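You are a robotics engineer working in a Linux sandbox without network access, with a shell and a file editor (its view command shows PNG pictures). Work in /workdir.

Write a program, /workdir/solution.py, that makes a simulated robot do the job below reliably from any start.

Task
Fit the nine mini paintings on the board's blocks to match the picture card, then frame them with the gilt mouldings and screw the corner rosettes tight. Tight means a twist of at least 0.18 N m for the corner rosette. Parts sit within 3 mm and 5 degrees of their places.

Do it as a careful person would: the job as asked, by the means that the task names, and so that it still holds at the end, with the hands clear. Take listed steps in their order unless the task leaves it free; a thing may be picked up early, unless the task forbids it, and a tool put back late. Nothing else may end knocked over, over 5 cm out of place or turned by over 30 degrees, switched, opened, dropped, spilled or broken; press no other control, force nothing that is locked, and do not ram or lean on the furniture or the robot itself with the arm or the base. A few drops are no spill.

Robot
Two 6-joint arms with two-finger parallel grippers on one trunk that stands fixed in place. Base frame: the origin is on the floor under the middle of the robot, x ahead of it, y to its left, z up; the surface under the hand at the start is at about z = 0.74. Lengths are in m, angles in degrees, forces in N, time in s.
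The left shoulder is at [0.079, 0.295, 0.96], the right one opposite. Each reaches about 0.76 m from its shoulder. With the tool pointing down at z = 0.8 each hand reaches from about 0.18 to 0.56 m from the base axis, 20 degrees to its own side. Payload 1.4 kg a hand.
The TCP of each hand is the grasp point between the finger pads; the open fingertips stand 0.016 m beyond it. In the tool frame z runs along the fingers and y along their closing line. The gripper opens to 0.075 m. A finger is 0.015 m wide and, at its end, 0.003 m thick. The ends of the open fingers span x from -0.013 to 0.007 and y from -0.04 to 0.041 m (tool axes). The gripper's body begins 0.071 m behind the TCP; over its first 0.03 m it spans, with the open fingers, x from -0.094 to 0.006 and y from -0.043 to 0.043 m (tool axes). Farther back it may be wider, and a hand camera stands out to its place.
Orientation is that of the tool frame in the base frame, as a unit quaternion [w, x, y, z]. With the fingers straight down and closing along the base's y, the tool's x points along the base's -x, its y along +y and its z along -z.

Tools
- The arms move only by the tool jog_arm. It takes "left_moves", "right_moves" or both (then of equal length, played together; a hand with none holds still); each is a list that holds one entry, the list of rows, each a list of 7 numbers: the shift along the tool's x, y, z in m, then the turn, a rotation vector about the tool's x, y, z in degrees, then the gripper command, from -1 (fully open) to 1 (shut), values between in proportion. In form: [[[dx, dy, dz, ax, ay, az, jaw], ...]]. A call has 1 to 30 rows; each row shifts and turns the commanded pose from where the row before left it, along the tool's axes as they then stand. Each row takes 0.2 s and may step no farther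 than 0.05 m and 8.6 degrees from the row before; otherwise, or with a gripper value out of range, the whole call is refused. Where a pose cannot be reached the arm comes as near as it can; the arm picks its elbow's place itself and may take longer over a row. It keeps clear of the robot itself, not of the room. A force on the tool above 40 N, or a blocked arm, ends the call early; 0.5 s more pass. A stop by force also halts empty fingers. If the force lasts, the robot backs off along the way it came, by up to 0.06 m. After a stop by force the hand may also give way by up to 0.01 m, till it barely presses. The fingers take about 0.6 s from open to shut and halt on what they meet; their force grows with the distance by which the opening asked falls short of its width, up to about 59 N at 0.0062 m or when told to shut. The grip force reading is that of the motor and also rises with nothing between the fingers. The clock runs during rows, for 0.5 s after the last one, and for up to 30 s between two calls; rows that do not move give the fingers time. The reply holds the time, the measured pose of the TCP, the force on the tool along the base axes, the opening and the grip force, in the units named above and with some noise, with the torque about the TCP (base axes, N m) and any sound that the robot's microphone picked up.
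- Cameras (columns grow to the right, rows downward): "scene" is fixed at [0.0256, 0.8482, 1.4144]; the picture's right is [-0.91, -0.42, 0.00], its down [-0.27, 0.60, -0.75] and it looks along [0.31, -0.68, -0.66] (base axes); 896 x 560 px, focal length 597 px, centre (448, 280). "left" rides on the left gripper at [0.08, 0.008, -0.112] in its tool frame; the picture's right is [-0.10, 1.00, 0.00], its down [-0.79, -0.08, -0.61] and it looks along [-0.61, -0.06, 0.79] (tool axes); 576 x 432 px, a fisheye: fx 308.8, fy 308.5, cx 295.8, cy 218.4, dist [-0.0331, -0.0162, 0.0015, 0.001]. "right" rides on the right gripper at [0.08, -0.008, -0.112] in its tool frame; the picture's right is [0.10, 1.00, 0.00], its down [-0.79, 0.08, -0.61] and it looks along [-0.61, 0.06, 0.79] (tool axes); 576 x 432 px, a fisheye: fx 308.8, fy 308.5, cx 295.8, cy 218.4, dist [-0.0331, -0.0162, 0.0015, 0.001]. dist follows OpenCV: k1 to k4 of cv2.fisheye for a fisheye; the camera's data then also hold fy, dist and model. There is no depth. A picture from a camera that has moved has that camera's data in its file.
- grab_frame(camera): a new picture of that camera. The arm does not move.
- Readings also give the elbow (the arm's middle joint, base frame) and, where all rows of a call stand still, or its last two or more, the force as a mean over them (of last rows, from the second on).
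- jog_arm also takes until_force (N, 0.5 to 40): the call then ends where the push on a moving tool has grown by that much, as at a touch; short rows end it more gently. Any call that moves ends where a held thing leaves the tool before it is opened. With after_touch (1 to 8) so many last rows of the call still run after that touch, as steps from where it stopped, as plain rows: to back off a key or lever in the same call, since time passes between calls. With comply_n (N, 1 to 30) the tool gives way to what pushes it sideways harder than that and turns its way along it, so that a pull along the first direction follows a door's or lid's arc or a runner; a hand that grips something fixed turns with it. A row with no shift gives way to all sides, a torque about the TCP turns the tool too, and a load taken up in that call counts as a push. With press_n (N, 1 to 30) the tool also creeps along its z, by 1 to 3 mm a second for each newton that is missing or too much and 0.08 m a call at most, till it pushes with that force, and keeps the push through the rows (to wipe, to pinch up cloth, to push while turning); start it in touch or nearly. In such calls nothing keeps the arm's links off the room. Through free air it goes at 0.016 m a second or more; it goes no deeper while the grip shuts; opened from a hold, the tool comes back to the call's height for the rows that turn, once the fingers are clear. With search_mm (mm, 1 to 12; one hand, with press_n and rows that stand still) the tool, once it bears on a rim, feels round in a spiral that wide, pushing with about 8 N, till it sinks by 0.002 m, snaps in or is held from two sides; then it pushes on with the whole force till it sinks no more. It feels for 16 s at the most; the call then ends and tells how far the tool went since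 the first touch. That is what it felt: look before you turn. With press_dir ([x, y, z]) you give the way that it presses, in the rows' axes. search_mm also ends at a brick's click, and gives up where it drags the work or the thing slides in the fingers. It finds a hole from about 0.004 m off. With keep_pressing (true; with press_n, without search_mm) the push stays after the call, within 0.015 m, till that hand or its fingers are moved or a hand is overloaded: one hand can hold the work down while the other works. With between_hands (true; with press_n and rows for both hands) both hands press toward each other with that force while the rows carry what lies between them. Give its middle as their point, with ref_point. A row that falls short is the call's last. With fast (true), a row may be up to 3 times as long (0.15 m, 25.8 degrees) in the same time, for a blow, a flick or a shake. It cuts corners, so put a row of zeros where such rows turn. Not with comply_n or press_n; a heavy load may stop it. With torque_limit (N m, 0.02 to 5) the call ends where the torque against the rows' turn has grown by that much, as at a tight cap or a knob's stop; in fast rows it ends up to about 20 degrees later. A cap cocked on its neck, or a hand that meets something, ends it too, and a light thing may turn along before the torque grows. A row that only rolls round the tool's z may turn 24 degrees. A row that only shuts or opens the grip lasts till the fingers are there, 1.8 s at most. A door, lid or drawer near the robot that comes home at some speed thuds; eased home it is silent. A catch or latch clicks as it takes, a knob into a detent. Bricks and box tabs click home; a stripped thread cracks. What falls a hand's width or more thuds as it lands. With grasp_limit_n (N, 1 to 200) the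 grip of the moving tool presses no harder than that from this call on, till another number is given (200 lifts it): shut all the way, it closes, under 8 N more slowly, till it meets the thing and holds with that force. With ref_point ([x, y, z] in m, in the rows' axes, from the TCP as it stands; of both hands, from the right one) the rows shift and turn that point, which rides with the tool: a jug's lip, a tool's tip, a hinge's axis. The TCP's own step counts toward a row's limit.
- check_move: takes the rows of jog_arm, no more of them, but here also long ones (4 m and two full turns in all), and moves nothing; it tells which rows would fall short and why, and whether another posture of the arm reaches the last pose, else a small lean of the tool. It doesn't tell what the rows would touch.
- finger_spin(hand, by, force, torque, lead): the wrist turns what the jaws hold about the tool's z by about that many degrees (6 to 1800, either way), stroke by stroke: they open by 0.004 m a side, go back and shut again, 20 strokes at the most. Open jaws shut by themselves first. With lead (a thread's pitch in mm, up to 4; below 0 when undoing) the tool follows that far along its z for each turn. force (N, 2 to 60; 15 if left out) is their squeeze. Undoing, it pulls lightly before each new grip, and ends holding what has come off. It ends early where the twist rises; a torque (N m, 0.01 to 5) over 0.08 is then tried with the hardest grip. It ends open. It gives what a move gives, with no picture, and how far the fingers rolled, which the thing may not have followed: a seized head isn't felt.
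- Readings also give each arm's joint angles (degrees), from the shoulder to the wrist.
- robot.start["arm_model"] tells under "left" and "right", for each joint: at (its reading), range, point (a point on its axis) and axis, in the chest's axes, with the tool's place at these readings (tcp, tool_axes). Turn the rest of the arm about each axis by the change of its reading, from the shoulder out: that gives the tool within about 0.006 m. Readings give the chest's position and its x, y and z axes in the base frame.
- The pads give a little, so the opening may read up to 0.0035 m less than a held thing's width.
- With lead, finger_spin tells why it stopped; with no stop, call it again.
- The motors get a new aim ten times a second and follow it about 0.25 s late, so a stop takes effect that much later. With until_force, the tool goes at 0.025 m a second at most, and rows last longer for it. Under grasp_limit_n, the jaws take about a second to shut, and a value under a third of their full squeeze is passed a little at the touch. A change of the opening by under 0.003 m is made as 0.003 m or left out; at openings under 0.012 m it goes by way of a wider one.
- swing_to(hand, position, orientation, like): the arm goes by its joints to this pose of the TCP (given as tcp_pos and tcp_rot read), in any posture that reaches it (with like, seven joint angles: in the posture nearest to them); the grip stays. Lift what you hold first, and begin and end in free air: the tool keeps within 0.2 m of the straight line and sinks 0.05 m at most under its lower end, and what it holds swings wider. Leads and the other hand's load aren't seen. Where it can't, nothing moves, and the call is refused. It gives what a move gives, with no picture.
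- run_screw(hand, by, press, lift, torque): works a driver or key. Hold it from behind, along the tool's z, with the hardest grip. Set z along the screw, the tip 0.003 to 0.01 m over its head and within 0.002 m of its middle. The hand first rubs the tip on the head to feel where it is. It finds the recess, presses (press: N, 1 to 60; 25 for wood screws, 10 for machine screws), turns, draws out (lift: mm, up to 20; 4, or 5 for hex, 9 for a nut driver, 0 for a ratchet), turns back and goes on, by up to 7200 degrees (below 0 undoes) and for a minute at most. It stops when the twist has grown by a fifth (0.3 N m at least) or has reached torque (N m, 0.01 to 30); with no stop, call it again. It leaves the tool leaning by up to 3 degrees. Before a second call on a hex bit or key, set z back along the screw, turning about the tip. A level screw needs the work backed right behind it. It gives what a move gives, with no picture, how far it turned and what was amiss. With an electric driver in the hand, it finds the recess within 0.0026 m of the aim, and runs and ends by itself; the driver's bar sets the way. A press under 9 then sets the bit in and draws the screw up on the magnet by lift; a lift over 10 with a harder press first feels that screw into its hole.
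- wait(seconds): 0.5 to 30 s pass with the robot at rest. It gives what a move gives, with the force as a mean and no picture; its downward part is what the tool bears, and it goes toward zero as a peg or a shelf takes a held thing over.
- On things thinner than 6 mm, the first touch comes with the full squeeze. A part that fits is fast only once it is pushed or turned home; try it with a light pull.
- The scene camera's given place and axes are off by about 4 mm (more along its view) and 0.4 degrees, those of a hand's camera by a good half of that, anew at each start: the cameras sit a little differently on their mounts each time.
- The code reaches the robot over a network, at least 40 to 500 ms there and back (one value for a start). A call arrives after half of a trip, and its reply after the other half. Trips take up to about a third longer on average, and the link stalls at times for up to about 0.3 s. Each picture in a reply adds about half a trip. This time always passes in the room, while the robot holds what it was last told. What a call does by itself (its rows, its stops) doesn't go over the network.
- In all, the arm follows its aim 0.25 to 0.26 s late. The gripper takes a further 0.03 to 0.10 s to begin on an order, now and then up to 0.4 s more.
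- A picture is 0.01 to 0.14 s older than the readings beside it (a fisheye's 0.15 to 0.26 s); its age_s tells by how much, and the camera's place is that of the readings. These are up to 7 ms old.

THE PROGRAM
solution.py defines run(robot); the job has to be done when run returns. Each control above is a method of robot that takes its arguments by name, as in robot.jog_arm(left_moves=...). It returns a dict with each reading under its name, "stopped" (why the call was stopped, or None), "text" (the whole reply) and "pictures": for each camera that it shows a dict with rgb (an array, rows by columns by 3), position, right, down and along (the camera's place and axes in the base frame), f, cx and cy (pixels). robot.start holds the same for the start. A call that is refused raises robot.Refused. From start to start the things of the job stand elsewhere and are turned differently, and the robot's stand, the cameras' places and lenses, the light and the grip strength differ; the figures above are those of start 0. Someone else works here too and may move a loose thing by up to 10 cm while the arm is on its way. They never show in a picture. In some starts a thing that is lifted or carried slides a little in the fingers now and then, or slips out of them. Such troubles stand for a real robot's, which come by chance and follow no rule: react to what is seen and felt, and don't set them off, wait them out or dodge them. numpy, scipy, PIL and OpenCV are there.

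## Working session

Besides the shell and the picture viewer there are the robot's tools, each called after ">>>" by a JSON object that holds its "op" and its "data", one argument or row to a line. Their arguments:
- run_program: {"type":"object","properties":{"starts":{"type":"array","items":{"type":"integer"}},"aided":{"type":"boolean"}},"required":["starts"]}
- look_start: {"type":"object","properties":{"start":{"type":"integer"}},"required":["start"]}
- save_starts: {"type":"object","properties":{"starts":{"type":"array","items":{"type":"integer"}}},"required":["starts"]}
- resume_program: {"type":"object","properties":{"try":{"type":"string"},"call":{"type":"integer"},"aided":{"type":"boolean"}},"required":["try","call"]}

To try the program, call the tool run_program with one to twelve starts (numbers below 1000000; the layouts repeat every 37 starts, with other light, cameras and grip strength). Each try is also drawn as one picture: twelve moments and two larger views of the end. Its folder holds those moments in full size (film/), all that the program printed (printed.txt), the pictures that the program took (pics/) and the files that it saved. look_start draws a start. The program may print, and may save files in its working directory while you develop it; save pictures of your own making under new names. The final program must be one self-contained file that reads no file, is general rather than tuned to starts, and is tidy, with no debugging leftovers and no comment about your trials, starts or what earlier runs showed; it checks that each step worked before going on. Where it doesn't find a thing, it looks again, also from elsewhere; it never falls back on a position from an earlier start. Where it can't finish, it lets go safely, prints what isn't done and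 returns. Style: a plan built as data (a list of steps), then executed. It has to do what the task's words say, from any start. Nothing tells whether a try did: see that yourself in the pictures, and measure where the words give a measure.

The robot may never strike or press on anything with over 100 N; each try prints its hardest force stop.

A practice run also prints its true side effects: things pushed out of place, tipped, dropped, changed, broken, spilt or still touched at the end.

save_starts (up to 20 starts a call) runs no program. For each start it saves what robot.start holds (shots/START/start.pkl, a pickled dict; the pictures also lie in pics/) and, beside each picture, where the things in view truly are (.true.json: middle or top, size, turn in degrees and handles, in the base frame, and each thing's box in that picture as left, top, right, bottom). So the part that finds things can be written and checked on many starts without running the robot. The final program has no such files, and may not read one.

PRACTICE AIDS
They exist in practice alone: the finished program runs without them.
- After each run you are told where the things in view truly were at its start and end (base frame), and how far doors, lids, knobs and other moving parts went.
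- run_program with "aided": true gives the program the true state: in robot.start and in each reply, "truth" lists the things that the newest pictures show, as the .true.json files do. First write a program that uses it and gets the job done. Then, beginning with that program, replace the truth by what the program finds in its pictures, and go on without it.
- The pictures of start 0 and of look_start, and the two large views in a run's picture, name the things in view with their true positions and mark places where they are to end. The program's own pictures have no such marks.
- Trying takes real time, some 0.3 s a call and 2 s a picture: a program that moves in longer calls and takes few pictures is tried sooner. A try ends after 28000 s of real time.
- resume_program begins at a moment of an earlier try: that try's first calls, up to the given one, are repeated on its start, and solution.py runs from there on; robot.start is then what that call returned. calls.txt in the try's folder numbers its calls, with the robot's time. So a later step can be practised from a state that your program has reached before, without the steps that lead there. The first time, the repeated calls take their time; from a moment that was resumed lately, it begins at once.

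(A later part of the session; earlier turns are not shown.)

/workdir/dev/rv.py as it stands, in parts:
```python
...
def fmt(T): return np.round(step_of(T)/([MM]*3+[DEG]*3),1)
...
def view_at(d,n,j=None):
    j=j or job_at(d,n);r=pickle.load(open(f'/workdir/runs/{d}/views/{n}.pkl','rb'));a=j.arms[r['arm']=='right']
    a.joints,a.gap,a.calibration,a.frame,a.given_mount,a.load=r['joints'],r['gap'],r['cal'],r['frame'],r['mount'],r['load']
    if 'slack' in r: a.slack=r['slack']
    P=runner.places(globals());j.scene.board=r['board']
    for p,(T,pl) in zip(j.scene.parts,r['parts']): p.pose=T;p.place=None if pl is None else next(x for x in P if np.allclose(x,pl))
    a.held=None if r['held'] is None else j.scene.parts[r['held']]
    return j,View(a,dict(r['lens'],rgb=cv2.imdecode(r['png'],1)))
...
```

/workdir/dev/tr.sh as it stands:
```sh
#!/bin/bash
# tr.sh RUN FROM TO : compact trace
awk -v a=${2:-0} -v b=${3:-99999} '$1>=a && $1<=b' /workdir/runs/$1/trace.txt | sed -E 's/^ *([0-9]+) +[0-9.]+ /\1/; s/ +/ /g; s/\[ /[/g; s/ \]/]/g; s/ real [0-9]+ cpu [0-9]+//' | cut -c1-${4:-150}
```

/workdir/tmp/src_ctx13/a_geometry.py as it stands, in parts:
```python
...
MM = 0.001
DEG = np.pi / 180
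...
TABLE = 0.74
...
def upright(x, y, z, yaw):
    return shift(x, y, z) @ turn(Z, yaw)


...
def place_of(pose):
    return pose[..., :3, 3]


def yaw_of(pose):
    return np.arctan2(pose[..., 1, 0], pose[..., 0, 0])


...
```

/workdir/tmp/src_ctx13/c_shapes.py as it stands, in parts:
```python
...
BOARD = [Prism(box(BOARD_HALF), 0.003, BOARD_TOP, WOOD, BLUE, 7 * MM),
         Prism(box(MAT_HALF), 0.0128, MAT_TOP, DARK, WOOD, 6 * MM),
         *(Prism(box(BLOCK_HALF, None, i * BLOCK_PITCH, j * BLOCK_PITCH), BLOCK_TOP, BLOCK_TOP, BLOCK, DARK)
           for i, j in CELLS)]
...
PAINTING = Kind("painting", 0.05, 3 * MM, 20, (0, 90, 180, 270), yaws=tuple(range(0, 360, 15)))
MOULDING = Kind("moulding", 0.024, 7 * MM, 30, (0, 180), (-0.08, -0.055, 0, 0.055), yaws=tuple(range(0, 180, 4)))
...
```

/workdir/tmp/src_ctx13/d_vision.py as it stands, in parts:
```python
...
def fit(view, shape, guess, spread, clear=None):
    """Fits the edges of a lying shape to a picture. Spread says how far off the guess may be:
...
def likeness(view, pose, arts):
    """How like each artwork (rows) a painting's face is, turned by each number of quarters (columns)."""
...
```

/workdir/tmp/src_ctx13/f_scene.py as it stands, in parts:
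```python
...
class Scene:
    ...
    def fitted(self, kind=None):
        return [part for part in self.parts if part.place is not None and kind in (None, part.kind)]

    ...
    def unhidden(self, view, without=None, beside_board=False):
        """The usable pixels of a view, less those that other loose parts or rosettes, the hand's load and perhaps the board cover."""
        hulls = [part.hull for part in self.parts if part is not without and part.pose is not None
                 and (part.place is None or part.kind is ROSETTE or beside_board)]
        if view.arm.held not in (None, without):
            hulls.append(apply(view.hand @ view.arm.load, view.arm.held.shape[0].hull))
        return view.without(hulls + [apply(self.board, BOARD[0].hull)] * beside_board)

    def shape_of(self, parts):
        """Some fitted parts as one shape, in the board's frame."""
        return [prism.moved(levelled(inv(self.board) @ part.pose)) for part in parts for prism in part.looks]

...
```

View /workdir/tmp/a.png

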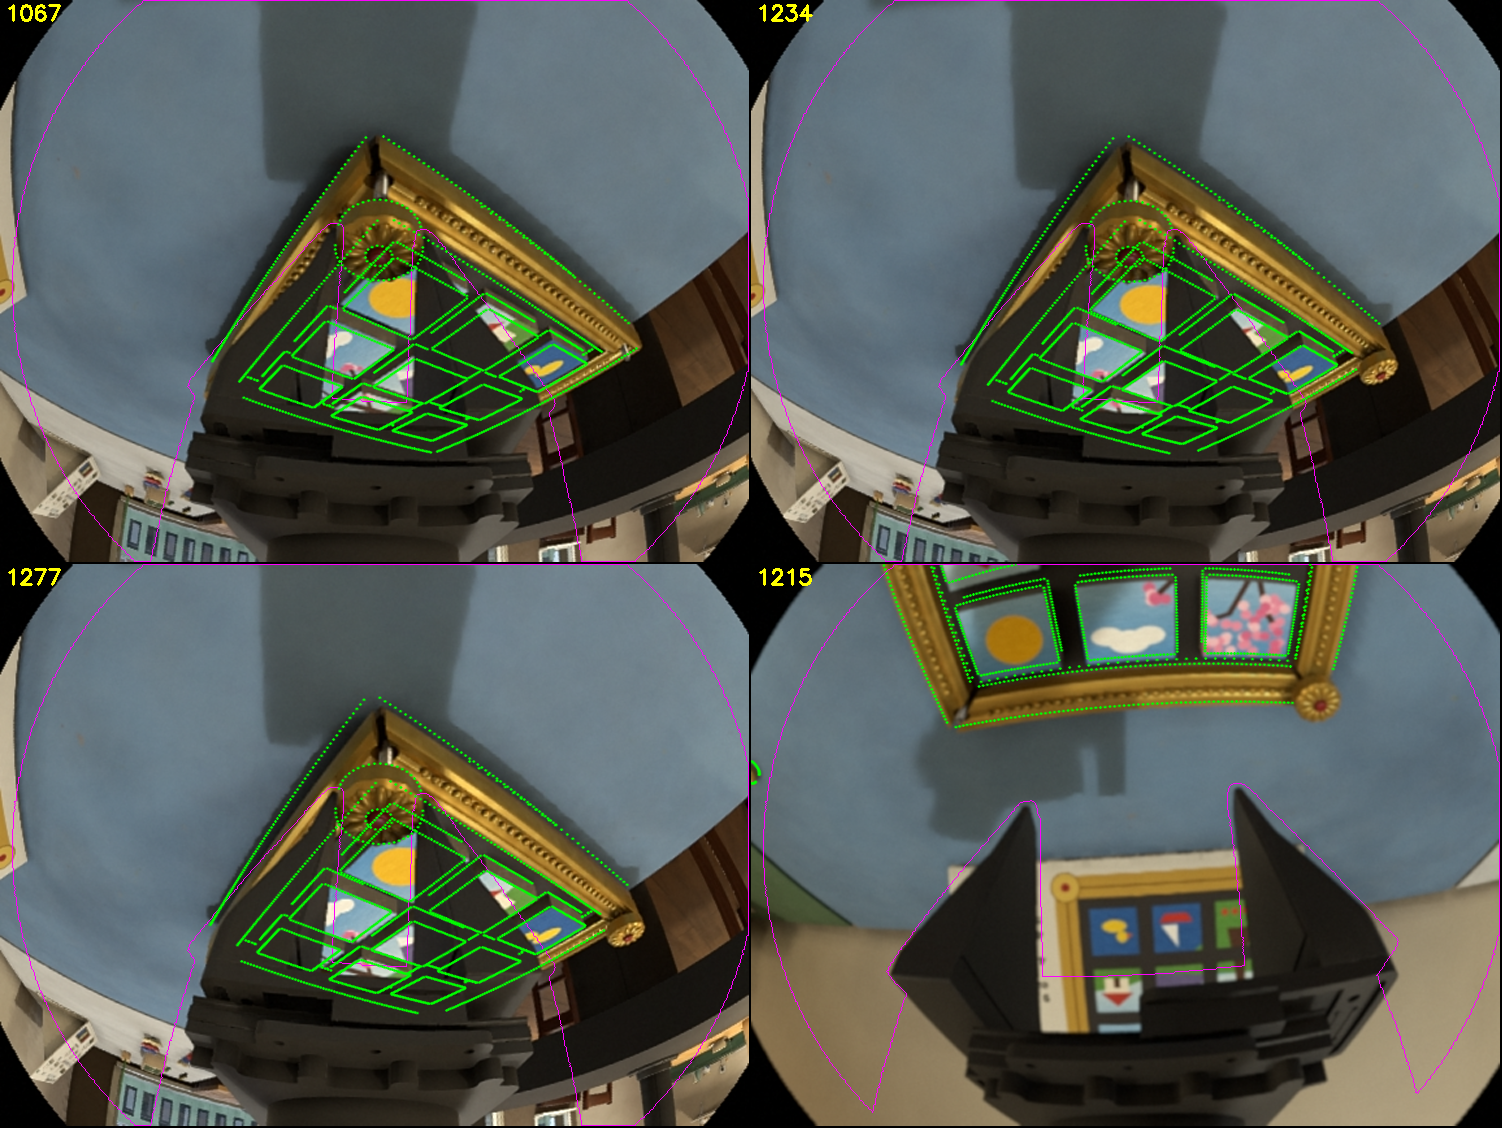

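```bash
cd /workdir; cat src/d_vision.py
```

```text
# --------------------------------------------------------------------------------------- vision

OPPONENT = np.array([(0.2, 0.2, 0.2), (0.7, 0, -0.7), (-0.6, 1.2, -0.6)], np.float32).T


@dataclass
class Fit:
    """A pose found in a picture, its covariance, and the number and share of edges that bear it out."""
    pose: np.ndarray
    covariance: np.ndarray
    count: int
    support: float


class View:
    """One picture of a hand camera, with the arm's state at that moment."""

    def __init__(self, arm, picture):
        self.arm, self.joints, self.lens = arm, arm.joints.copy(), picture
        self.rgb = cv2.GaussianBlur(picture["rgb"].astype(np.float32), (0, 0), 0.6)
        rows, columns = np.indices(self.rgb.shape[:2])
        self.clear = (np.hypot((columns - picture["cx"]) / picture["f"], (rows - picture["cy"]) / picture["fy"]) < 0.93
                      ).astype(np.uint8)
        for points in (finger_points(arm.gap, 1), finger_points(arm.gap, -1), palm_points(arm.gap)):
            self.clear = self.without([apply(self.hand, points)])

    @property
    def hand(self):
        return self.arm.hand_at(self.joints)

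    @property
    def camera(self):
        return self.hand @ self.arm.mount()

    def pixels(self, points):
        x, y, z = np.moveaxis(apply(inv(self.camera), points), -1, 0)
        off_axis = np.hypot(x, y) + 1e-12
        angle = np.minimum(np.arctan2(off_axis, z), 1.4)
        scale = angle * np.polyval([*self.lens["dist"][::-1], 1], angle ** 2) / off_axis
        return np.stack([self.lens["f"] * x * scale + self.lens["cx"], self.lens["fy"] * y * scale + self.lens["cy"]], -1)

    def without(self, bodies):
        """The mask of usable pixels, less those that the hulls of these sets of points cover."""
        clear = self.clear.copy()
        for points in bodies:
            corners = points[cv2.convexHull(self.pixels(points).astype(np.float32), returnPoints=False)[:, 0]]
            border = np.linspace(corners, np.roll(corners, -1, 0), 8, axis=1).reshape(-1, 3)
            border = np.round(self.pixels(border)).astype(np.int32)
            cv2.polylines(cv2.fillPoly(clear, [border], 0), [border], True, 0, 5)
        return clear

    def shows(self, points, hands=None):
        """Whether these points are in plain sight, or would be with the hand in other poses."""
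        pixels = self.pixels(points if hands is None else apply(self.hand @ inv(hands), points))
        return sample(self.clear, pixels.reshape(-1, len(points), 2)).reshape(pixels.shape[:-1]) > 0

    def steepness(self, pose):
        """The sine of the angle at which the camera looks down on a place."""
        return unit(place_of(self.camera) - place_of(pose))[2]

    def flatten(self, plane, half, grain, clear=None):
        """The picture as it falls on a plane (columns along its x, rows along its y), and where it is usable."""
        steps = [np.arange(-round(h / grain), round(h / grain) + 1) * grain for h in np.broadcast_to(half, 2)]
        x, y = np.meshgrid(*steps)
        pixels = self.pixels(apply(plane, np.stack([x, y, 0 * x], -1)))
        return sample(self.rgb, pixels), sample(self.clear if clear is None else clear, pixels).astype(np.float32)


def sample(image, pixels):
    return cv2.remap(image, pixels.astype(np.float32), None, cv2.INTER_LINEAR)


def contrasts(rgb, usable, width):
    """Local colour contrast: it hardly depends on exposure, colour cast or shade."""
    def mean(sigma):
        return cv2.GaussianBlur(logs, (0, 0), sigma) / (cv2.GaussianBlur(usable, (0, 0), sigma)[..., None] + 1e-4)
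    logs = np.log(rgb + 8) @ OPPONENT * usable[..., None]
    contrast = 5 * (mean(0.6) - mean(width))
    return contrast / np.sqrt(1 + (contrast ** 2).sum(-1, keepdims=True)) * usable[..., None]


class Pattern:
    """What a thing looks like from above, for finding it roughly anywhere on a plane."""

    def __init__(self, shape, grain, width):
        self.outline, self.grain, self.width = shape[0].outline, grain, width
        self.reach = int(norm(shape[0].outline, axis=1).max() / grain + 2 * width)
        size = 8 * self.reach + 1
        rgb, self.footprint = np.full((size, size, 3), shape[0].ground or BLUE, np.float32), np.zeros((size, size), np.float32)
        for prism in shape:
            corners = np.round(prism.outline / grain * 4).astype(np.int32) + 4 * self.reach
            cv2.fillPoly(self.footprint, [corners], 1)
            if prism.ground:
                cv2.fillPoly(rgb, [corners], prism.colour)
            else:
                warp = cv2.getAffineTransform(np.float32(box(0.5, None, 0.5, 0.5)[:3] * (len(prism.colour) - 1)), np.float32(corners[:3]))
                cv2.warpAffine(prism.colour, warp, (size, size), rgb, borderMode=cv2.BORDER_TRANSPARENT)
        rgb = cv2.GaussianBlur(rgb, (0, 0), 1.5)[::4, ::4]
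        self.footprint = cv2.dilate(self.footprint[::4, ::4], np.ones((2 * int(width) + 1,) * 2))
        self.contrasts = contrasts(rgb, np.ones_like(self.footprint), width) * self.footprint[..., None]

    def turned(self, yaw):
        warp = cv2.getRotationMatrix2D((self.reach, self.reach), -yaw / DEG, 1)
        return [cv2.warpAffine(layer, warp, self.footprint.shape) for layer in (self.contrasts, self.footprint)]


def search(view, patterns, plane, half, yaws, most=1, clear=None):
    """The best matches of each pattern on a plane: (score up to 1, pattern's index, pose on the plane)."""
    grain, reach = patterns[0].grain, patterns[0].reach
    seen = contrasts(*view.flatten(plane, np.add(half, reach * grain), grain, clear), patterns[0].width)
    scores = np.zeros((len(patterns), len(yaws), seen.shape[0] - 2 * reach, seen.shape[1] - 2 * reach), np.float32)
    for k, yaw in enumerate(yaws):
        turned = [pattern.turned(yaw) for pattern in patterns]
        energy = cv2.matchTemplate((seen ** 2).sum(-1), turned[0][1], cv2.TM_CCORR)
        for index, (wanted, _) in enumerate(turned):
            scores[index, k] = 2 * cv2.matchTemplate(seen, wanted, cv2.TM_CCORR) / (energy + (wanted ** 2).sum())
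    matches = []
    for index, score in enumerate(scores):
        best = score.max(0)
        for _ in range(most):
            row, column = np.unravel_index(best.argmax(), best.shape)
            x, y = (np.array([column, row]) - np.array(best.shape[::-1]) // 2) * grain
            pose = upright(x, y, 0, yaws[score[:, row, column].argmax()])
            matches.append((float(best[row, column]), index, plane @ pose))
            taken = 1.8 * patterns[index].outline @ pose[:2, :2].T / grain + (column, row)
            cv2.fillPoly(best, [np.round(taken).astype(np.int32)], -1)
    return sorted(matches, key=lambda match: -match[0])


def visible_edges(shape, eye):
    """Edge points that an eye sees, their outward directions and the colour steps across them (0: any)."""
    edges = []
    for index, prism in enumerate(shape):
        points, outward, sides = prism.rim
        bottoms, tops, dark = (np.broadcast_to(value, len(prism.outline))[sides] for value in (prism.bottom, prism.top, prism.dark_sides))
        facing = ((eye[:2] - points) * outward[:, :2]).sum(1) > 0
        steps, shown = 0 * outward, sides >= 0
        if prism.ground:
            change = np.log(np.broadcast_to(np.add(prism.ground, 8), (len(prism.outline), 3))[sides] / np.add(prism.colour, 8))
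            steps, shown = change - 0.7 * change.mean(1, keepdims=True), change.any(1)
            steps /= (steps * change).sum(1, keepdims=True) + 1e-9
        for heights, chosen in ((np.where(facing, bottoms, tops), shown), (tops, shown & facing & dark)):
            edges.append(np.c_[points, heights, outward, steps, [index] * len(points)][chosen])
    edges = np.vstack(edges)
    for index, prism in enumerate(shape):
        below = np.flatnonzero((edges[:, 2] < np.min(prism.top) - 0.5 * MM) & (edges[:, 9] != index) & np.less(prism.bottom, prism.top).all())
        points = edges[below, :3]
        through = points + (eye - points) * ((np.min(prism.top) - points[:, 2:]) / (eye[2] - points[:, 2:]))
        edges = np.delete(edges, below[prism.covers(np.linspace(points, through, 4)[1:, :, :2], 1.5 * MM).any(0)], 0)
    return np.split(edges[:, :9], 3, axis=1)


class Probes:
    """The picture along short lines across the edges of a shape at a supposed pose."""

    def __init__(self, view, shape, pose, clear, length):
        points, outward, steps = visible_edges(shape, apply(inv(pose), place_of(view.camera)))
        pixels = view.pixels(apply(pose, points))
        along, out = (view.pixels(apply(pose, points + 1e-4 * way)) - pixels for way in (np.cross((0, 0, 1), outward), outward))
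        across = unit(along[:, ::-1] * (1, -1))
        across *= np.sign((across * out).sum(1))[:, None]
        self.tolerance = np.hypot(1, 0.5 * MM * (across * out).sum(1) / 1e-4)
        self.offsets = np.arange(-length, length + 0.25, 0.5)
        lines = pixels[:, None] + across[:, None] * np.arange(-length - 2, length + 2.25, 0.5)[:, None]
        colours, usable = sample(view.rgb, lines) + 8, sample(clear, lines)
        usable = usable[:, 2:-6] * usable[:, 6:-2]
        self.slopes = np.stack([((view.pixels(apply(pose @ motion(1e-6 * way), points)) - pixels) * across).sum(1) / 1e-6
                                for way in np.eye(6)], 1)
        change = np.log(colours[:, 8:] / colours[:, :-8])
        signed = steps.any(1)[:, None]
        strength = np.where(signed, 2 * (change * steps[:, None]).sum(-1), 5 * norm(change @ OPPONENT, axis=-1) - 0.2)
        self.strength = np.tanh(np.maximum(strength, 0)) * usable
        self.rise = colours[:, 6:-2] - colours[:, 2:-6]
        self.weights = np.where(signed[..., None], steps[:, None], change @ OPPONENT @ OPPONENT.T) / (colours[:, 8:] + colours[:, :-8])
        self.usable = usable[:, len(self.offsets) // 2] > 0

    def score(self, steps):
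        """How well the edges would agree with the picture after each of these small motions."""
        index = np.clip(np.round(2 * (steps @ self.slopes.T - self.offsets[0])), 0, len(self.offsets) - 1).astype(int)
        return self.strength[np.arange(len(self.slopes)), index].sum(1)

    def nearest(self, window):
        """The offset of the edge nearest to each line's middle, in pixels, and its strength."""
        lines = np.arange(len(self.slopes))
        peak = (self.strength * np.exp(-(self.offsets / window) ** 2 / 2)).argmax(1)
        rise = np.maximum((self.rise * self.weights[lines, peak][:, None]).sum(-1), 0) ** 2
        offset = self.offsets[peak]
        for _ in range(4):
            near = rise * np.exp(-((self.offsets - offset[:, None]) / 1.5) ** 2 / 2) + 1e-12
            offset = near @ self.offsets / near.sum(1)
        return offset, self.strength[lines, peak] * self.usable


def fit(view, shape, guess, spread, clear=None):
    """Fits the edges of a lying shape to a picture. Spread says how far off the guess may be:
    sideways, in height (which moves a thing along the line of sight), in lean and in yaw."""
    basis = np.diag(np.array(spread)[[0, 0, 1, 2, 2, 3]])
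    sight = unit(apply(inv(guess), place_of(view.camera)))
    basis[:3, 2] = sight / max(sight[2], 0.5) * spread[1]
    return fit_within(view, shape, guess, basis, view.clear if clear is None else clear)


def fit_held(view, shape, load, slide, sink, swing):
    """Fits a shape that the fingers hold: it may have slid and sunk between them, and swung about their closing line."""
    pitch = np.arctan2(load[0, 2], load[2, 2])
    heading = np.round(yaw_of(turn(Y, -pitch) @ load) / QUARTER) * QUARTER
    load = shift(load[0, 3], 0, load[2, 3]) @ turn(Y, pitch) @ turn(Z, heading)
    pinch = inv(load) @ shift(z=PINCH)
    axes = pinch[:3, :3]
    basis = np.block([[axes, np.cross(place_of(pinch), axes.T).T], [0 * axes, axes]])
    return fit_within(view, shape, view.hand @ load, basis * (slide, 0.4 * MM, sink, 0.4 * DEG, swing, 0.4 * DEG), view.clear)


def track_held(view, kind, shape, load):
    """Follows a held part from its last pose. It takes clear edges to show that it has moved far, or that a painting
    has risen in the fingers: any line behind a painting may pass for its far edge."""
    def worth(found):
        return found.support - 0.05 * (kind is PAINTING) * max(0, (inv(load) - inv(found.pose) @ view.hand)[2, 3] / MM)
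    swing = (1 if kind is MOULDING else 3) * DEG
    found = fit_held(view, shape, load, 1.5 * MM, 1 * MM, swing)
    if found.support < 0.95 and kind is PAINTING:
        found = max(found, fit_held(view, shape, load, 1.5 * MM, 1e-5, swing), key=worth)
    if found.support < 0.85:
        moved = fit_held(view, shape, load, 6 * MM, 3.5 * MM, 12 * DEG)
        moved = fit_held(view, shape, inv(view.hand) @ moved.pose, 1.5 * MM, 1 * MM, 3 * DEG)
        found = moved if worth(moved) > max(0.85, found.support + 0.1) else found
    return found


def fit_within(view, shape, guess, basis, clear):
    """Fits a shape's edges to a picture; the basis holds the likely errors of the guess as its columns."""
    prior = inv(basis @ basis.T)
    probes, step = Probes(view, shape, guess, clear, 20), np.zeros(6)
    if probes.usable.sum() < 8:
        return Fit(guess, inv(prior), 0, 0.0)
    draws = np.vstack([np.random.default_rng(0).normal(size=(400, 6)), np.kron(np.linspace(-2, 2, 16)[:, None], np.eye(6))])
    for scale in (1, 1, 0.6, 0.4, 0.25, 0.15):
        steps = np.vstack([step, step + scale * draws @ basis.T])
        step = steps[(probes.score(steps) - 0.01 * probes.usable.sum() * ((steps @ prior) * steps).sum(1)).argmax()]
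        draws = np.roll(draws, 1, axis=1)
    pose = guess @ motion(step)
    for window in (4, 3, 2, 1.5, 1.5, 1.5):
        probes = Probes(view, shape, pose, clear, 8)
        offset, strength = probes.nearest(window)
        drift, step = step_of(inv(guess) @ pose), np.zeros(6)
        for _ in range(3):
            weights = strength ** 2 / (1 + ((offset - probes.slopes @ step) / (0.4 * window)) ** 2) ** 2
            covariance = inv(probes.slopes.T * weights @ probes.slopes + prior)
            step = covariance @ (probes.slopes.T * weights @ offset - prior @ drift)
        pose = pose @ motion(step)
    count = int(((abs(offset - probes.slopes @ step) < probes.tolerance) & (strength > 0.4)).sum())
    return Fit(pose, covariance, count, count / max(probes.usable.sum(), 1))


def likeness(view, pose, arts):
    """How like each artwork (rows) a painting's face is, turned by each number of quarters (columns)."""
    def features(rgb):
        logs = cv2.GaussianBlur(np.log(rgb[3:-3, 3:-3] + 8) @ OPPONENT, (0, 0), 1.2)[seen]
        return unit((logs - logs.mean(0)).ravel())
    face, usable = view.flatten(pose @ shift(z=0.012), 0.025, 0.05 / (len(arts[0]) - 1))
    seen = usable[3:-3, 3:-3] > 0
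    if seen.mean() < 0.6:
        return np.zeros((len(arts), 4))
    return np.array([[features(np.rot90(art, -quarters)) for quarters in range(4)] for art in arts]) @ features(face)
```

```bash
cd /workdir/dev; cat > t_b3.py <<'EOF'
import sys
from rv import *
run=sys.argv[1]
for n in map(int,sys.argv[2].split(',')):
    j,view=view_at(run,n);S=j.scene
    guess=S.board
    guess, clear = upright(*place_of(guess)[:2], TABLE, yaw_of(guess)), S.unhidden(view)
    shape, height, lean = BOARD + S.shape_of(S.fitted()), 2 * MM, 0.4 * DEG
    firm = shape
    if S.fitted(MOULDING):
        firm, height, lean = S.shape_of(S.fitted(PAINTING)), 0.4 * MM, 0.12 * DEG
    spread=3*MM
    f1 = fit(view, shape, guess, (spread, height, lean, spread * 5), clear)
    found = fit(view, firm, f1.pose, (1.2 * MM, height, lean, 0.4 * DEG), clear)
    faces = [likeness(view, found.pose @ part.place, [part.front[0].colour])[0, 0] for part in S.fitted(PAINTING)]
    print(n,f1.count,round(f1.support,2),found.count,round(found.support,2),fmt(inv(S.board)@found.pose),np.round(np.array(faces)*100))
EOF
python t_b3.py 050_start3710 1067,1234,1277,1322,1363,1407,1456,1500,1512
```

```text
1067 332 0.53 274 0.72 [ 2.6 -2.9 -0.8 -0.2  0.1  0.2] [ 0. 74. 60.  0.  0.  0.  0.  0. 60.]
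1234 314 0.55 261 0.74 [-0.5 -0.8  0.2  0.1 -0.  -0.4] [ 0. 74. 65.  0.  0.  0.  0.  0. 63.]
1277 326 0.55 270 0.72 [-2.7  0.6 -0.6  0.   0.1 -0.5] [ 0. 73. 63.  0.  0.  0.  0.  0. 63.]
1322 321 0.57 261 0.73 [-0.1 -1.4  0.5  0.1 -0.  -0.2] [ 0. 73. 62.  0.  0.  0.  0.  0. 64.]
1363 317 0.57 260 0.74 [-2.2  0.6 -0.8  0.   0.1 -0.5] [ 0. 73.  0.  0.  0.  0.  0.  0. 64.]
1407 322 0.57 265 0.74 [-0.1 -1.8  0.6  0.1 -0.1 -0.2] [ 0. 75.  0.  0.  0.  0.  0.  0. 65.]
1456 323 0.55 268 0.73 [-0.6 -0.5  0.2  0.1  0.  -0.4] [ 0. 74.  0.  0.  0.  0.  0.  0. 64.]
1500 0 0.0 0 0.0 [ 0.  -0.   0.4  0.   0.   0. ] [0. 0. 0. 0. 0. 0. 0. 0. 0.]
1512 326 0.57 268 0.74 [-0.5 -1.4  0.7  0.2 -0.1 -0.1] [ 0. 74. 67.  0.  0.  0.  0.  0. 65.]
```

```bash
cd /workdir; grep -n "SETBACK" runs/050_start3705/trace.txt | head -8; grep -n "SETBACK" runs/050_start3704/trace.txt | head -20
```

```text
103: 268  413.0  SETBACK Setback('stopped in row 9 (left hand): the held thing left the tool; the commanded pose is now the measured one')
204: 511  723.4  SETBACK Setback('stopped in row 4 (right hand): the held thing left the tool; the commanded pose is now the measured one')
318: 736 1070.1  SETBACK Setback('stopped in row 8 (right hand): the held thing left the tool; the commanded pose is now the measured one')
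342: 769 1129.5  SETBACK Setback('stopped in row 11 (right hand): the held thing left the tool; the commanded pose is now the measured one')
350: 783 1151.8  SETBACK Setback('the rosette is not where it was')
370: 839 1266.2  SETBACK Setback('the rosette is not where it was')
389: 895 1380.5  SETBACK Setback('the rosette is not where it was')
396: 917 1431.8  SETBACK Setback('the rosette is not where it was')
253: 637 1110.5  SETBACK Setback('stopped in row 5 (right hand): the held thing left the tool; the commanded pose is now the measured one')
401: 876 1651.8  SETBACK Setback('the moulding is not where it was')
448: 948 1836.1  SETBACK Setback('a rosette is not to be found')
518:1080 2147.9  SETBACK Setback('a rosette is not to be found')
```

```bash
cd /workdir; dev/tr.sh 050_start3705 715 960 170; grep -c . runs/050_start3705/printed.txt; ls runs/050_start3705 runs/050_start3705/film
```

```text
716 look_at right (0.486 0.016 0.879 h14 t20) eye [44. -137. 220.] n398 s0.85
716 gaps [-0.7 0.7] n75 s1.00
716 ===== check moulding 2
719 look_at left (0.402 0.167 0.880 h-90 t20) eye [10. 142. 222.] n952 s0.85
719 gaps [0.6 0.4] n67 s1.00
719 ===== check moulding 3
722 look_at right (0.398 -0.127 0.877 h90 t20) eye [-7. 146. 219.] n948 s0.86
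722 gaps [1.6 1.1] n68 s1.00
722 ===== check moulding 4
725 look_at left (0.252 0.021 0.880 h0 t20) eye [7. 141. 222.] n1000 s0.90
725 gaps [3. 2.7] n68 s1.00
725 ===== start rosette 2
725 take right rosette 10 from (0.450 -0.300 0.740 h0 t10) to (0.513 -0.091 0.775 h135 t10) final e0.2
728 sight rosette OK [-1.5 -1.6 2. 0.1 -0.3 0.] n63 s0.98
730 sight rosette OK [-0.1 0.1 0.8 0.1 -0.3 0.] n63 s0.98
731 lower [-0.9 0.6 0.6 0.1 -0.1 -0.1] True
732 grasp gap 0.0302
734 see_load [0.7 -2.6] p9.4 s0.96
735 ! jog_arm [('stopped', 'stopped in row 8 (right hand): the held thing left the tool; the commanded pose is now the measured one')]
736 SETBACK Setback('stopped in row 8 (right hand): the held thing left the tool; the commanded pose is now the measured one')
736 ===== recover
742 ===== find lost parts
742 find rosette
744 ===== check moulding 1
747 look_at left (0.485 0.031 0.877 h-15 t20) eye [-47. -136. 218.] n424 s0.88
747 gaps [-0.2 0.5] n75 s1.00
747 ===== check moulding 2
749 look_at left (0.396 0.167 0.877 h-90 t20) eye [6. 140. 219.] n934 s0.84
749 gaps [0.5 0.4] n67 s1.00
749 ===== check moulding 3
752 look_at right (0.400 -0.124 0.879 h90 t20) eye [-9. 143. 221.] n953 s0.86
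752 gaps [1.6 1.2] n68 s1.00
752 ===== check moulding 4
755 look_at left (0.251 0.022 0.879 h-0 t20) eye [9. 143. 221.] n996 s0.89
755 gaps [2.9 2.6] n68 s1.00
755 ===== start rosette 3
755 take right rosette 10 from (0.480 -0.194 0.744 h0 t10) to (0.286 -0.092 0.775 h31 t10) final e0.0
758 sight rosette OK [2.6 -0.3 -1.4 0. -0.4 -0.] n64 s1.00
762 sight rosette OK [0.2 -0.1 0.8 0.2 -0.4 0.] n64 s1.00
763 lower [0.6 0.1 1.3 -0. -0.2 0.] True
765 grasp gap 0.0308
767 see_load [-2. -2.4] p9.5 s0.98
768 ! jog_arm [('stopped', 'stopped in row 11 (right hand): the held thing left the tool; the commanded pose is now the measured one')]
769 SETBACK Setback('stopped in row 11 (right hand): the held thing left the tool; the commanded pose is now the measured one')
769 ===== recover
775 ===== find lost parts
775 find rosette
781 sight rosette OK [0.3 -5.6 -1. 0.3 0.1 0.] n61 s0.95
781 ===== clear the board
781 take right rosette 10 from (0.298 -0.100 0.767 h0 t10) to (0.302 -0.139 0.743 h85 t10) final e1.5
783 sight rosette FAIL [2. 1.2 1.9 -0.1 0.1 -0.] n35 s0.55
783 SETBACK Setback('the rosette is not where it was')
783 ===== recover
789 ===== find lost parts
789 find rosette
795 sight rosette OK [0.8 -6.6 -0.2 -0.2 -0.3 -0.] n59 s0.92
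808 sight rosette OK [-0. 6.1 -0.7 -0. -0.1 0.] n64 s1.00
808 sight rosette OK [-0.3 4.6 -1. -0.1 -0. 0.] n64 s1.00
810 sight rosette OK [4.1 1.5 -1. -0.2 0.2 0.] n64 s1.00
812 sight rosette OK [-2.2 -0.6 -1.2 -0.1 0.4 0.] n62 s0.97
812 sight rosette OK [1.1 1.9 -0.9 0. -0.1 0.] n64 s1.00
814 sight rosette OK [-3.7 -1.7 -0.6 0. -0.1 -0.] n64 s1.00
816 sight rosette OK [-0.5 -4.8 -1. 0.2 0. 0.] n64 s1.00
818 sight rosette OK [4.8 -3.6 -0.9 0.2 0.3 0.] n64 s1.00
820 sight rosette OK [4. -1.2 -0.7 0.1 0.1 -0.] n59 s0.92
822 sight rosette OK [-1.2 -0.4 0.4 -0.2 -0.3 -0.] n64 s1.00
836 sight rosette OK [-3.9 -3.1 -0.6 0.2 0.2 0.] n60 s0.94
836 sight rosette OK [1. -4.6 -0.6 0.3 0. -0.] n62 s0.97
836 ===== clear the board
836 take right rosette 10 from (0.300 -0.108 0.759 h0 t10) to (0.288 -0.147 0.743 h97 t10) final e5.5
839 sight rosette FAIL [5.6 10.1 2.4 -0.5 -0.7 0.] n28 s0.44
839 SETBACK Setback('the rosette is not where it was')
839 ===== recover
845 ===== find lost parts
845 find rosette
864 sight rosette OK [-0.1 8.5 -0. -0. -0.1 0.] n64 s1.00
864 sight rosette OK [-2. 6.6 0.1 -0.2 -0. -0.] n64 s1.00
866 sight rosette OK [5.4 3.5 -0.3 -0. -0.1 0.] n64 s1.00
868 sight rosette OK [-1.2 -1.4 -1. -0.1 0.2 0.] n62 s0.97
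868 sight rosette OK [3. 2.5 -0.7 -0. -0.1 0.] n64 s1.00
870 sight rosette OK [-7. -1.4 -0.1 0. -0.2 -0.] n64 s1.00
872 sight rosette OK [-1.8 -5.2 -1. 0.2 -0. 0.] n64 s1.00
874 sight rosette OK [7. -6. -0.4 0.1 0.1 0.] n64 s1.00
876 sight rosette OK [4.9 -0.8 -0.1 -0.1 -0.2 0.] n61 s0.95
878 sight rosette OK [-3.1 -0.8 0.9 -0.3 -0.4 -0.] n64 s1.00
892 sight rosette OK [-4.4 -3.8 -0.5 0.2 0.1 0.] n59 s0.92
892 sight rosette OK [1.6 -7.1 -0.4 0.3 0.1 0.] n62 s0.97
892 ===== clear the board
892 take right rosette 10 from (0.300 -0.107 0.761 h0 t10) to (0.317 -0.150 0.743 h101 t10) final e5.6
895 sight rosette FAIL [4.1 8.5 2.3 -0.8 -0.3 0.] n27 s0.42
895 SETBACK Setback('the rosette is not where it was')
895 ===== recover
901 ===== find lost parts
901 find rosette
914 ===== clear the board
914 take right rosette 10 from (0.457 -0.065 0.748 h-0 t10) to (0.470 -0.146 0.743 h15 t10) final e5.6
917 sight rosette FAIL [-4.4 0.2 0.1 -0. -0.1 -0.] n6 s0.09
917 SETBACK Setback('the rosette is not where it was')
917 ===== recover
923 ===== find lost parts
923 find rosette
942 sight rosette OK [-1.8 11. 0.2 -0.1 -0.2 0.] n64 s1.00
942 sight rosette OK [-3.5 9.5 0.4 -0.2 -0.1 -0.] n64 s1.00
944 sight rosette OK [6.3 3.3 -0.2 0. -0. -0.] n64 s1.00
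946 sight rosette OK [-1.8 -1. -0.7 0. 0.2 0.] n62 s0.97
946 sight rosette OK [3.9 3.1 -0.4 -0. -0.1 0.] n64 s1.00
948 sight rosette OK [-7.2 -1.3 0.3 0.1 -0.2 0.] n64 s1.00
950 sight rosette OK [-1.2 -6.8 -0.7 0.1 -0. -0.] n64 s1.00
952 sight rosette OK [6.6 -7.1 -0.5 0.1 0.2 0.] n64 s1.00
954 sight rosette OK [5.7 -0.5 -0.1 -0.1 -0. 0.] n60 s0.94
956 sight rosette OK [-3. -0.2 1. -0.2 -0.4 -0.] n64 s1.00
24
runs/050_start3705:
calls.pkl
calls.txt
ck
film
film.png
pics
printed.txt
solution.py
trace.txt
views

runs/050_start3705/film:
00_0s.png
01_59s.png
02_130s.png
03_216s.png
04_348s.png
05_531s.png
06_823s.png
07_1069s.png
08_1318s.png
09_1545s.png
10_1908s.png
11_2287s.png
```

```bash
cd /workdir/dev; ls ../runs/050_start3705/views | sort -n | awk -F. '$1>768 && $1<845' | tr '\n' ' '; python rv.py 050_start3705 778,781,783,839 2 1.3
```

```text
777.pkl 779.pkl 781.pkl 783.pkl 791.pkl 793.pkl 795.pkl 798.pkl 800.pkl 802.pkl 806.pkl 808.pkl 810.pkl 812.pkl 814.pkl 816.pkl 818.pkl 820.pkl 822.pkl 826.pkl 828.pkl 830.pkl 832.pkl 834.pkl 836.pkl 839.pkl Traceback (most recent call last):
  File "/workdir/dev/rv.py", line 50, in <module>
    a=sys.argv;show(a[1],[int(x) for x in a[2].split(',')],int(a[3]) if len(a)>3 else 2,float(a[4]) if len(a)>4 else 1.3,int(a[5]) if len(a)>5 else None)
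               ~~~~^^^^^^^^^^^^^^^^^^^^^^^^^^^^^^^^^^^^^^^^^^^^^^^^^^^^^^^^^^^^^^^^^^^^^^^^^^^^^^^^^^^^^^^^^^^^^^^^^^^^^^^^^^^^^^^^^^^^^^^^^^^^^^^^^^^^^^
  File "/workdir/dev/rv.py", line 39, in show
    j,v=view_at(d,n);it=[(BOARD+j.scene.shape_of(j.scene.fitted()),j.scene.board)]+[(p.shape,p.pose) for p in j.scene.loose() if p.pose is not None]
        ~~~~~~~^^^^^
  File "/workdir/dev/rv.py", line 20, in view_at
    j=j or job_at(d,n);r=pickle.load(open(f'/workdir/runs/{d}/views/{n}.pkl','rb'));a=j.arms[r['arm']=='right']
                                     ~~~~^^^^^^^^^^^^^^^^^^^^^^^^^^^^^^^^^^^^^^^^^
FileNotFoundError: [Errno 2] No such file or directory: '/workdir/runs/050_start3705/views/778.pkl'
```

View /workdir/tmp/a.png

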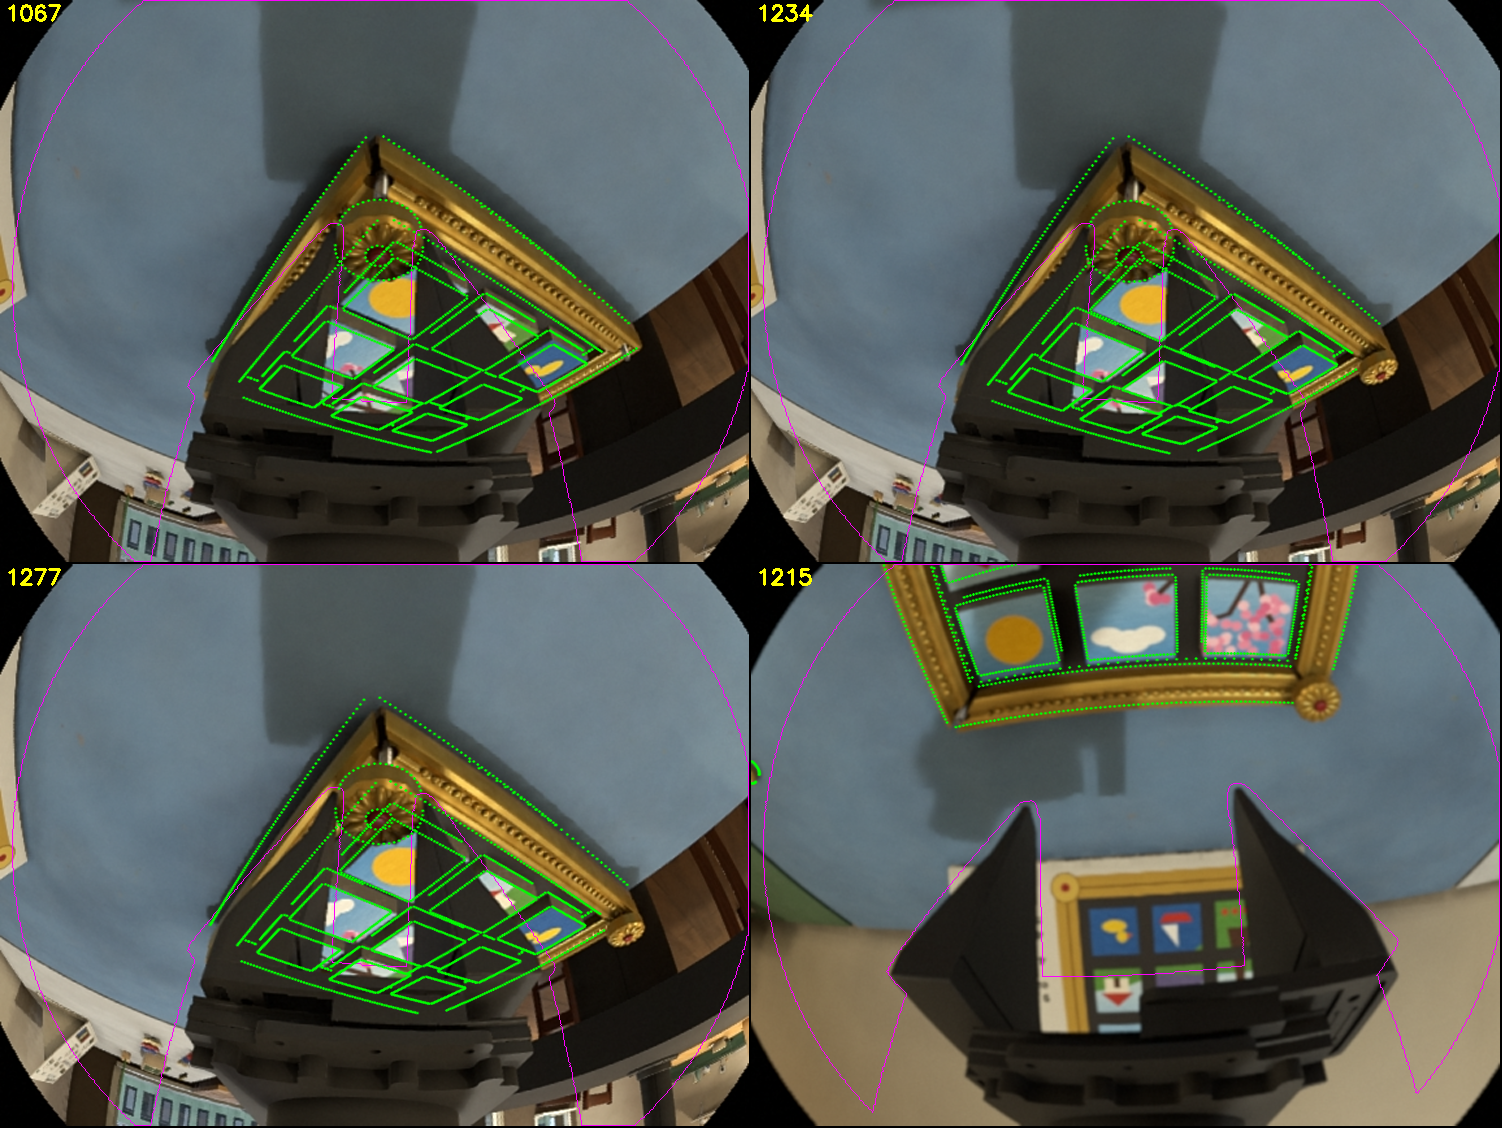

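```bash
cd /workdir/dev; python rv.py 050_start3705 777,779,781,783 2 1.3
```

```text
(no output)
```

View /workdir/tmp/a.png

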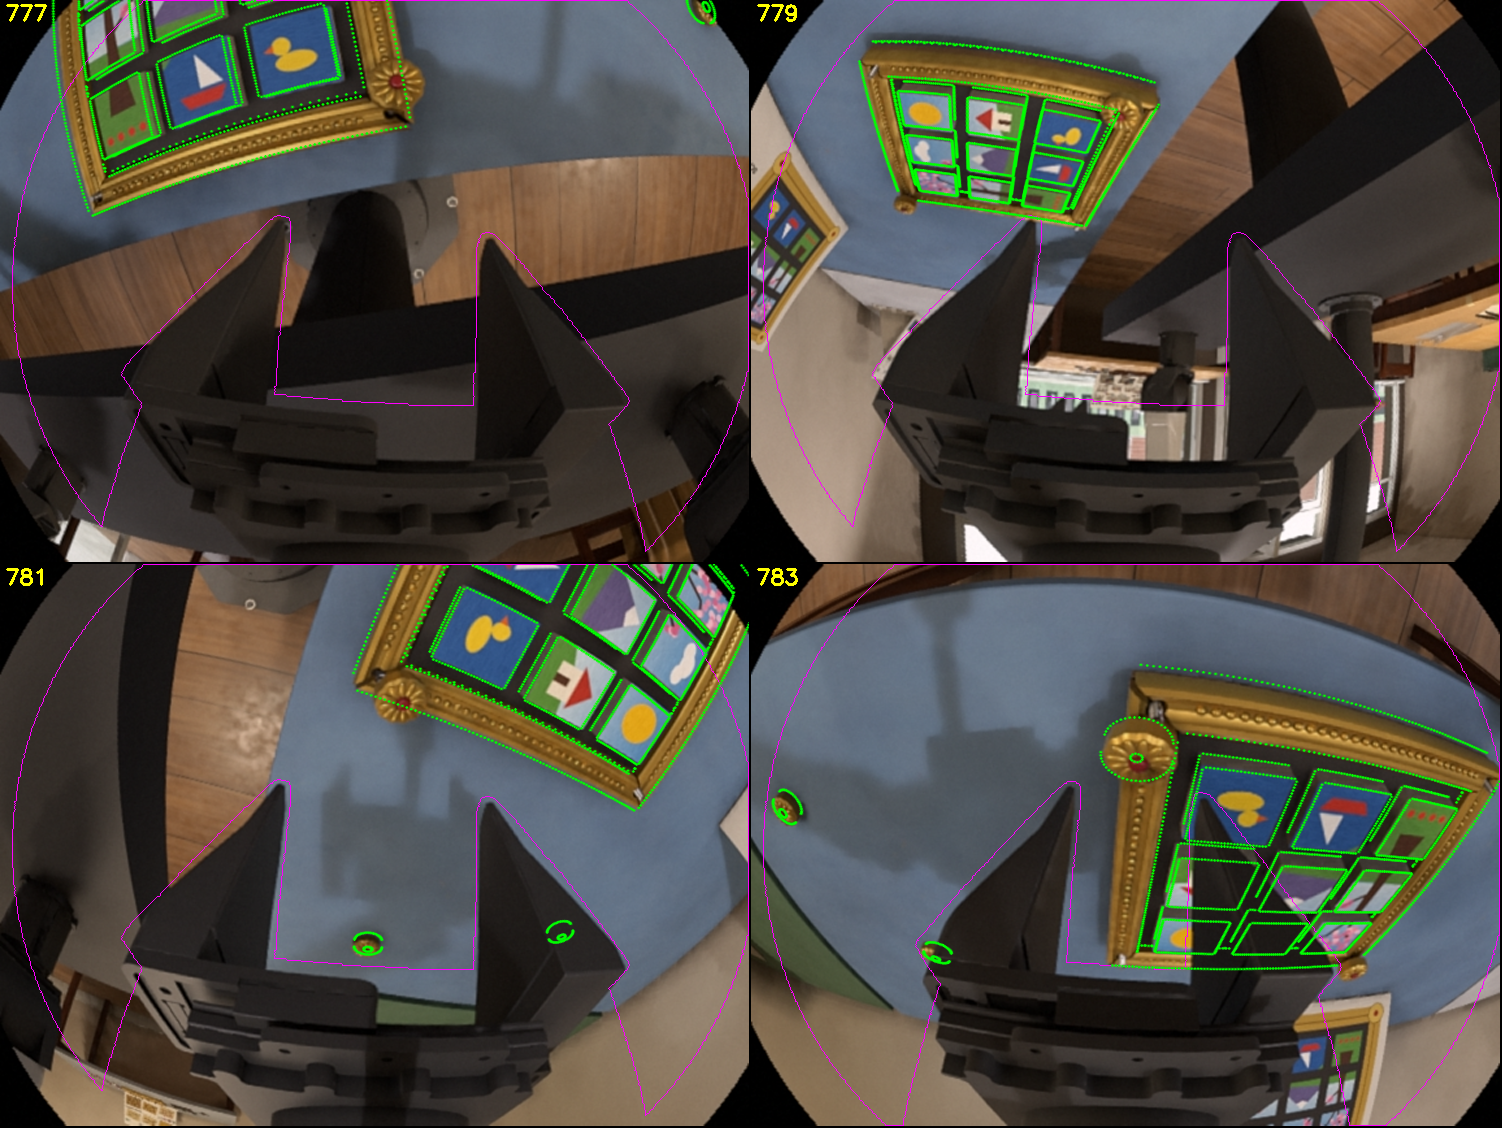

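```bash
cd /workdir; dev/tr.sh 050_start3704 850 1090 170 | grep -v "sight .* OK" ; ls runs/050_start3704/views | sort -n | awk -F. '$1>860 && $1<960' | tr '\n' ' '
```

```text
853 see_work [0.6 16.1 3.8 -0.2 -0.2 0.1] B [398. 20.5 -0.1] n904 s0.96 F [0.1 1.4 -1.4] L -
853 steer
855 see_work [0.8 4.9 1. 0.9 -0.3 0.] B [398.8 19.9 -0.1] n855 s0.97 F [-0.4 -0.2 -0.3] L -
857 see_work [1. -0.4 2.1 0.9 -0.6 -0.1] B [399. 19.4 -0.1] n842 s0.97 F [-1.6 0.5 0.1] L -
857 steer
859 see_work [1.2 -0.4 0.7 -0.2 -0.6 0.1] B [397.2 20.9 0.] n839 s0.97 F [0.5 0.1 4.8] L -
861 see_work [1.2 -0.5 0.6 -0.7 -0.6 0.1] B [396.7 21.5 0.] n838 s0.96 F [0.5 0.3 5.] L -
863 see_work [1.2 -0.4 0.4 -1.2 -0.6 0.2] B [396.3 21.7 0.1] n841 s0.96 F [1.6 -0.7 3.3] L -
865 see_work [1.2 -0.3 0.3 -1.7 -0.6 0.2] B [396.2 22. 0.1] n845 s0.96 F [1.1 -1.2 5.3] L -
867 see_work [1.3 -0.2 0.3 -1.7 -0.5 0.2] B [396.4 22.1 0.1] n845 s0.96 F [0. -0.3 2.5] L -
874 look_at right (0.256 0.020 0.877 h0 t20) eye [-10. 145. 220.] n996 s0.90
874 gaps [-0. 1.7] n67 s0.99
874 ===== lay moulding 1
874 take right moulding 13 from (0.550 -0.251 0.747 h15 t10) to (0.509 -0.213 0.747 h60 t10) stage e1.8
876 sight moulding FAIL [11.1 2.1 -0.7 0. -0.2 -2.7] n17 s0.17
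876 SETBACK Setback('the moulding is not where it was')
876 ===== recover
882 ===== find lost parts
882 find moulding
884 sight rosette FAIL [-4.7 0.8 0.5 0.3 -0.1 0.] n31 s0.48
888 ===== find lost parts
888 find rosette
941 tip_over (0.627 -0.224 0.740 h-61 t0)
948 SETBACK Setback('a rosette is not to be found')
948 ===== recover
954 ===== find lost parts
954 find rosette
1011 tip_over (0.700 -0.160 0.740 h-74 t0)
1018 sight rosette FAIL [1.4 3.7 1.1 -0.2 -0.2 0.] n33 s0.52
1018 ===== find lost parts
1018 find rosette
1074 tip_over (0.633 -0.222 0.740 h-77 t0)
1080 SETBACK Setback('a rosette is not to be found')
1080 ===== recover
1086 ===== clear the hands
1086 ===== clear the hands
1087 END pics 319
861.pkl 863.pkl 865.pkl 867.pkl 872.pkl 874.pkl 876.pkl 884.pkl 886.pkl 888.pkl 890.pkl 892.pkl 894.pkl 897.pkl 899.pkl 901.pkl 905.pkl 907.pkl 909.pkl 911.pkl 913.pkl 915.pkl 917.pkl 919.pkl 921.pkl 925.pkl 927.pkl 929.pkl 931.pkl 933.pkl 935.pkl 937.pkl 939.pkl 941.pkl 948.pkl 958.pkl 
```

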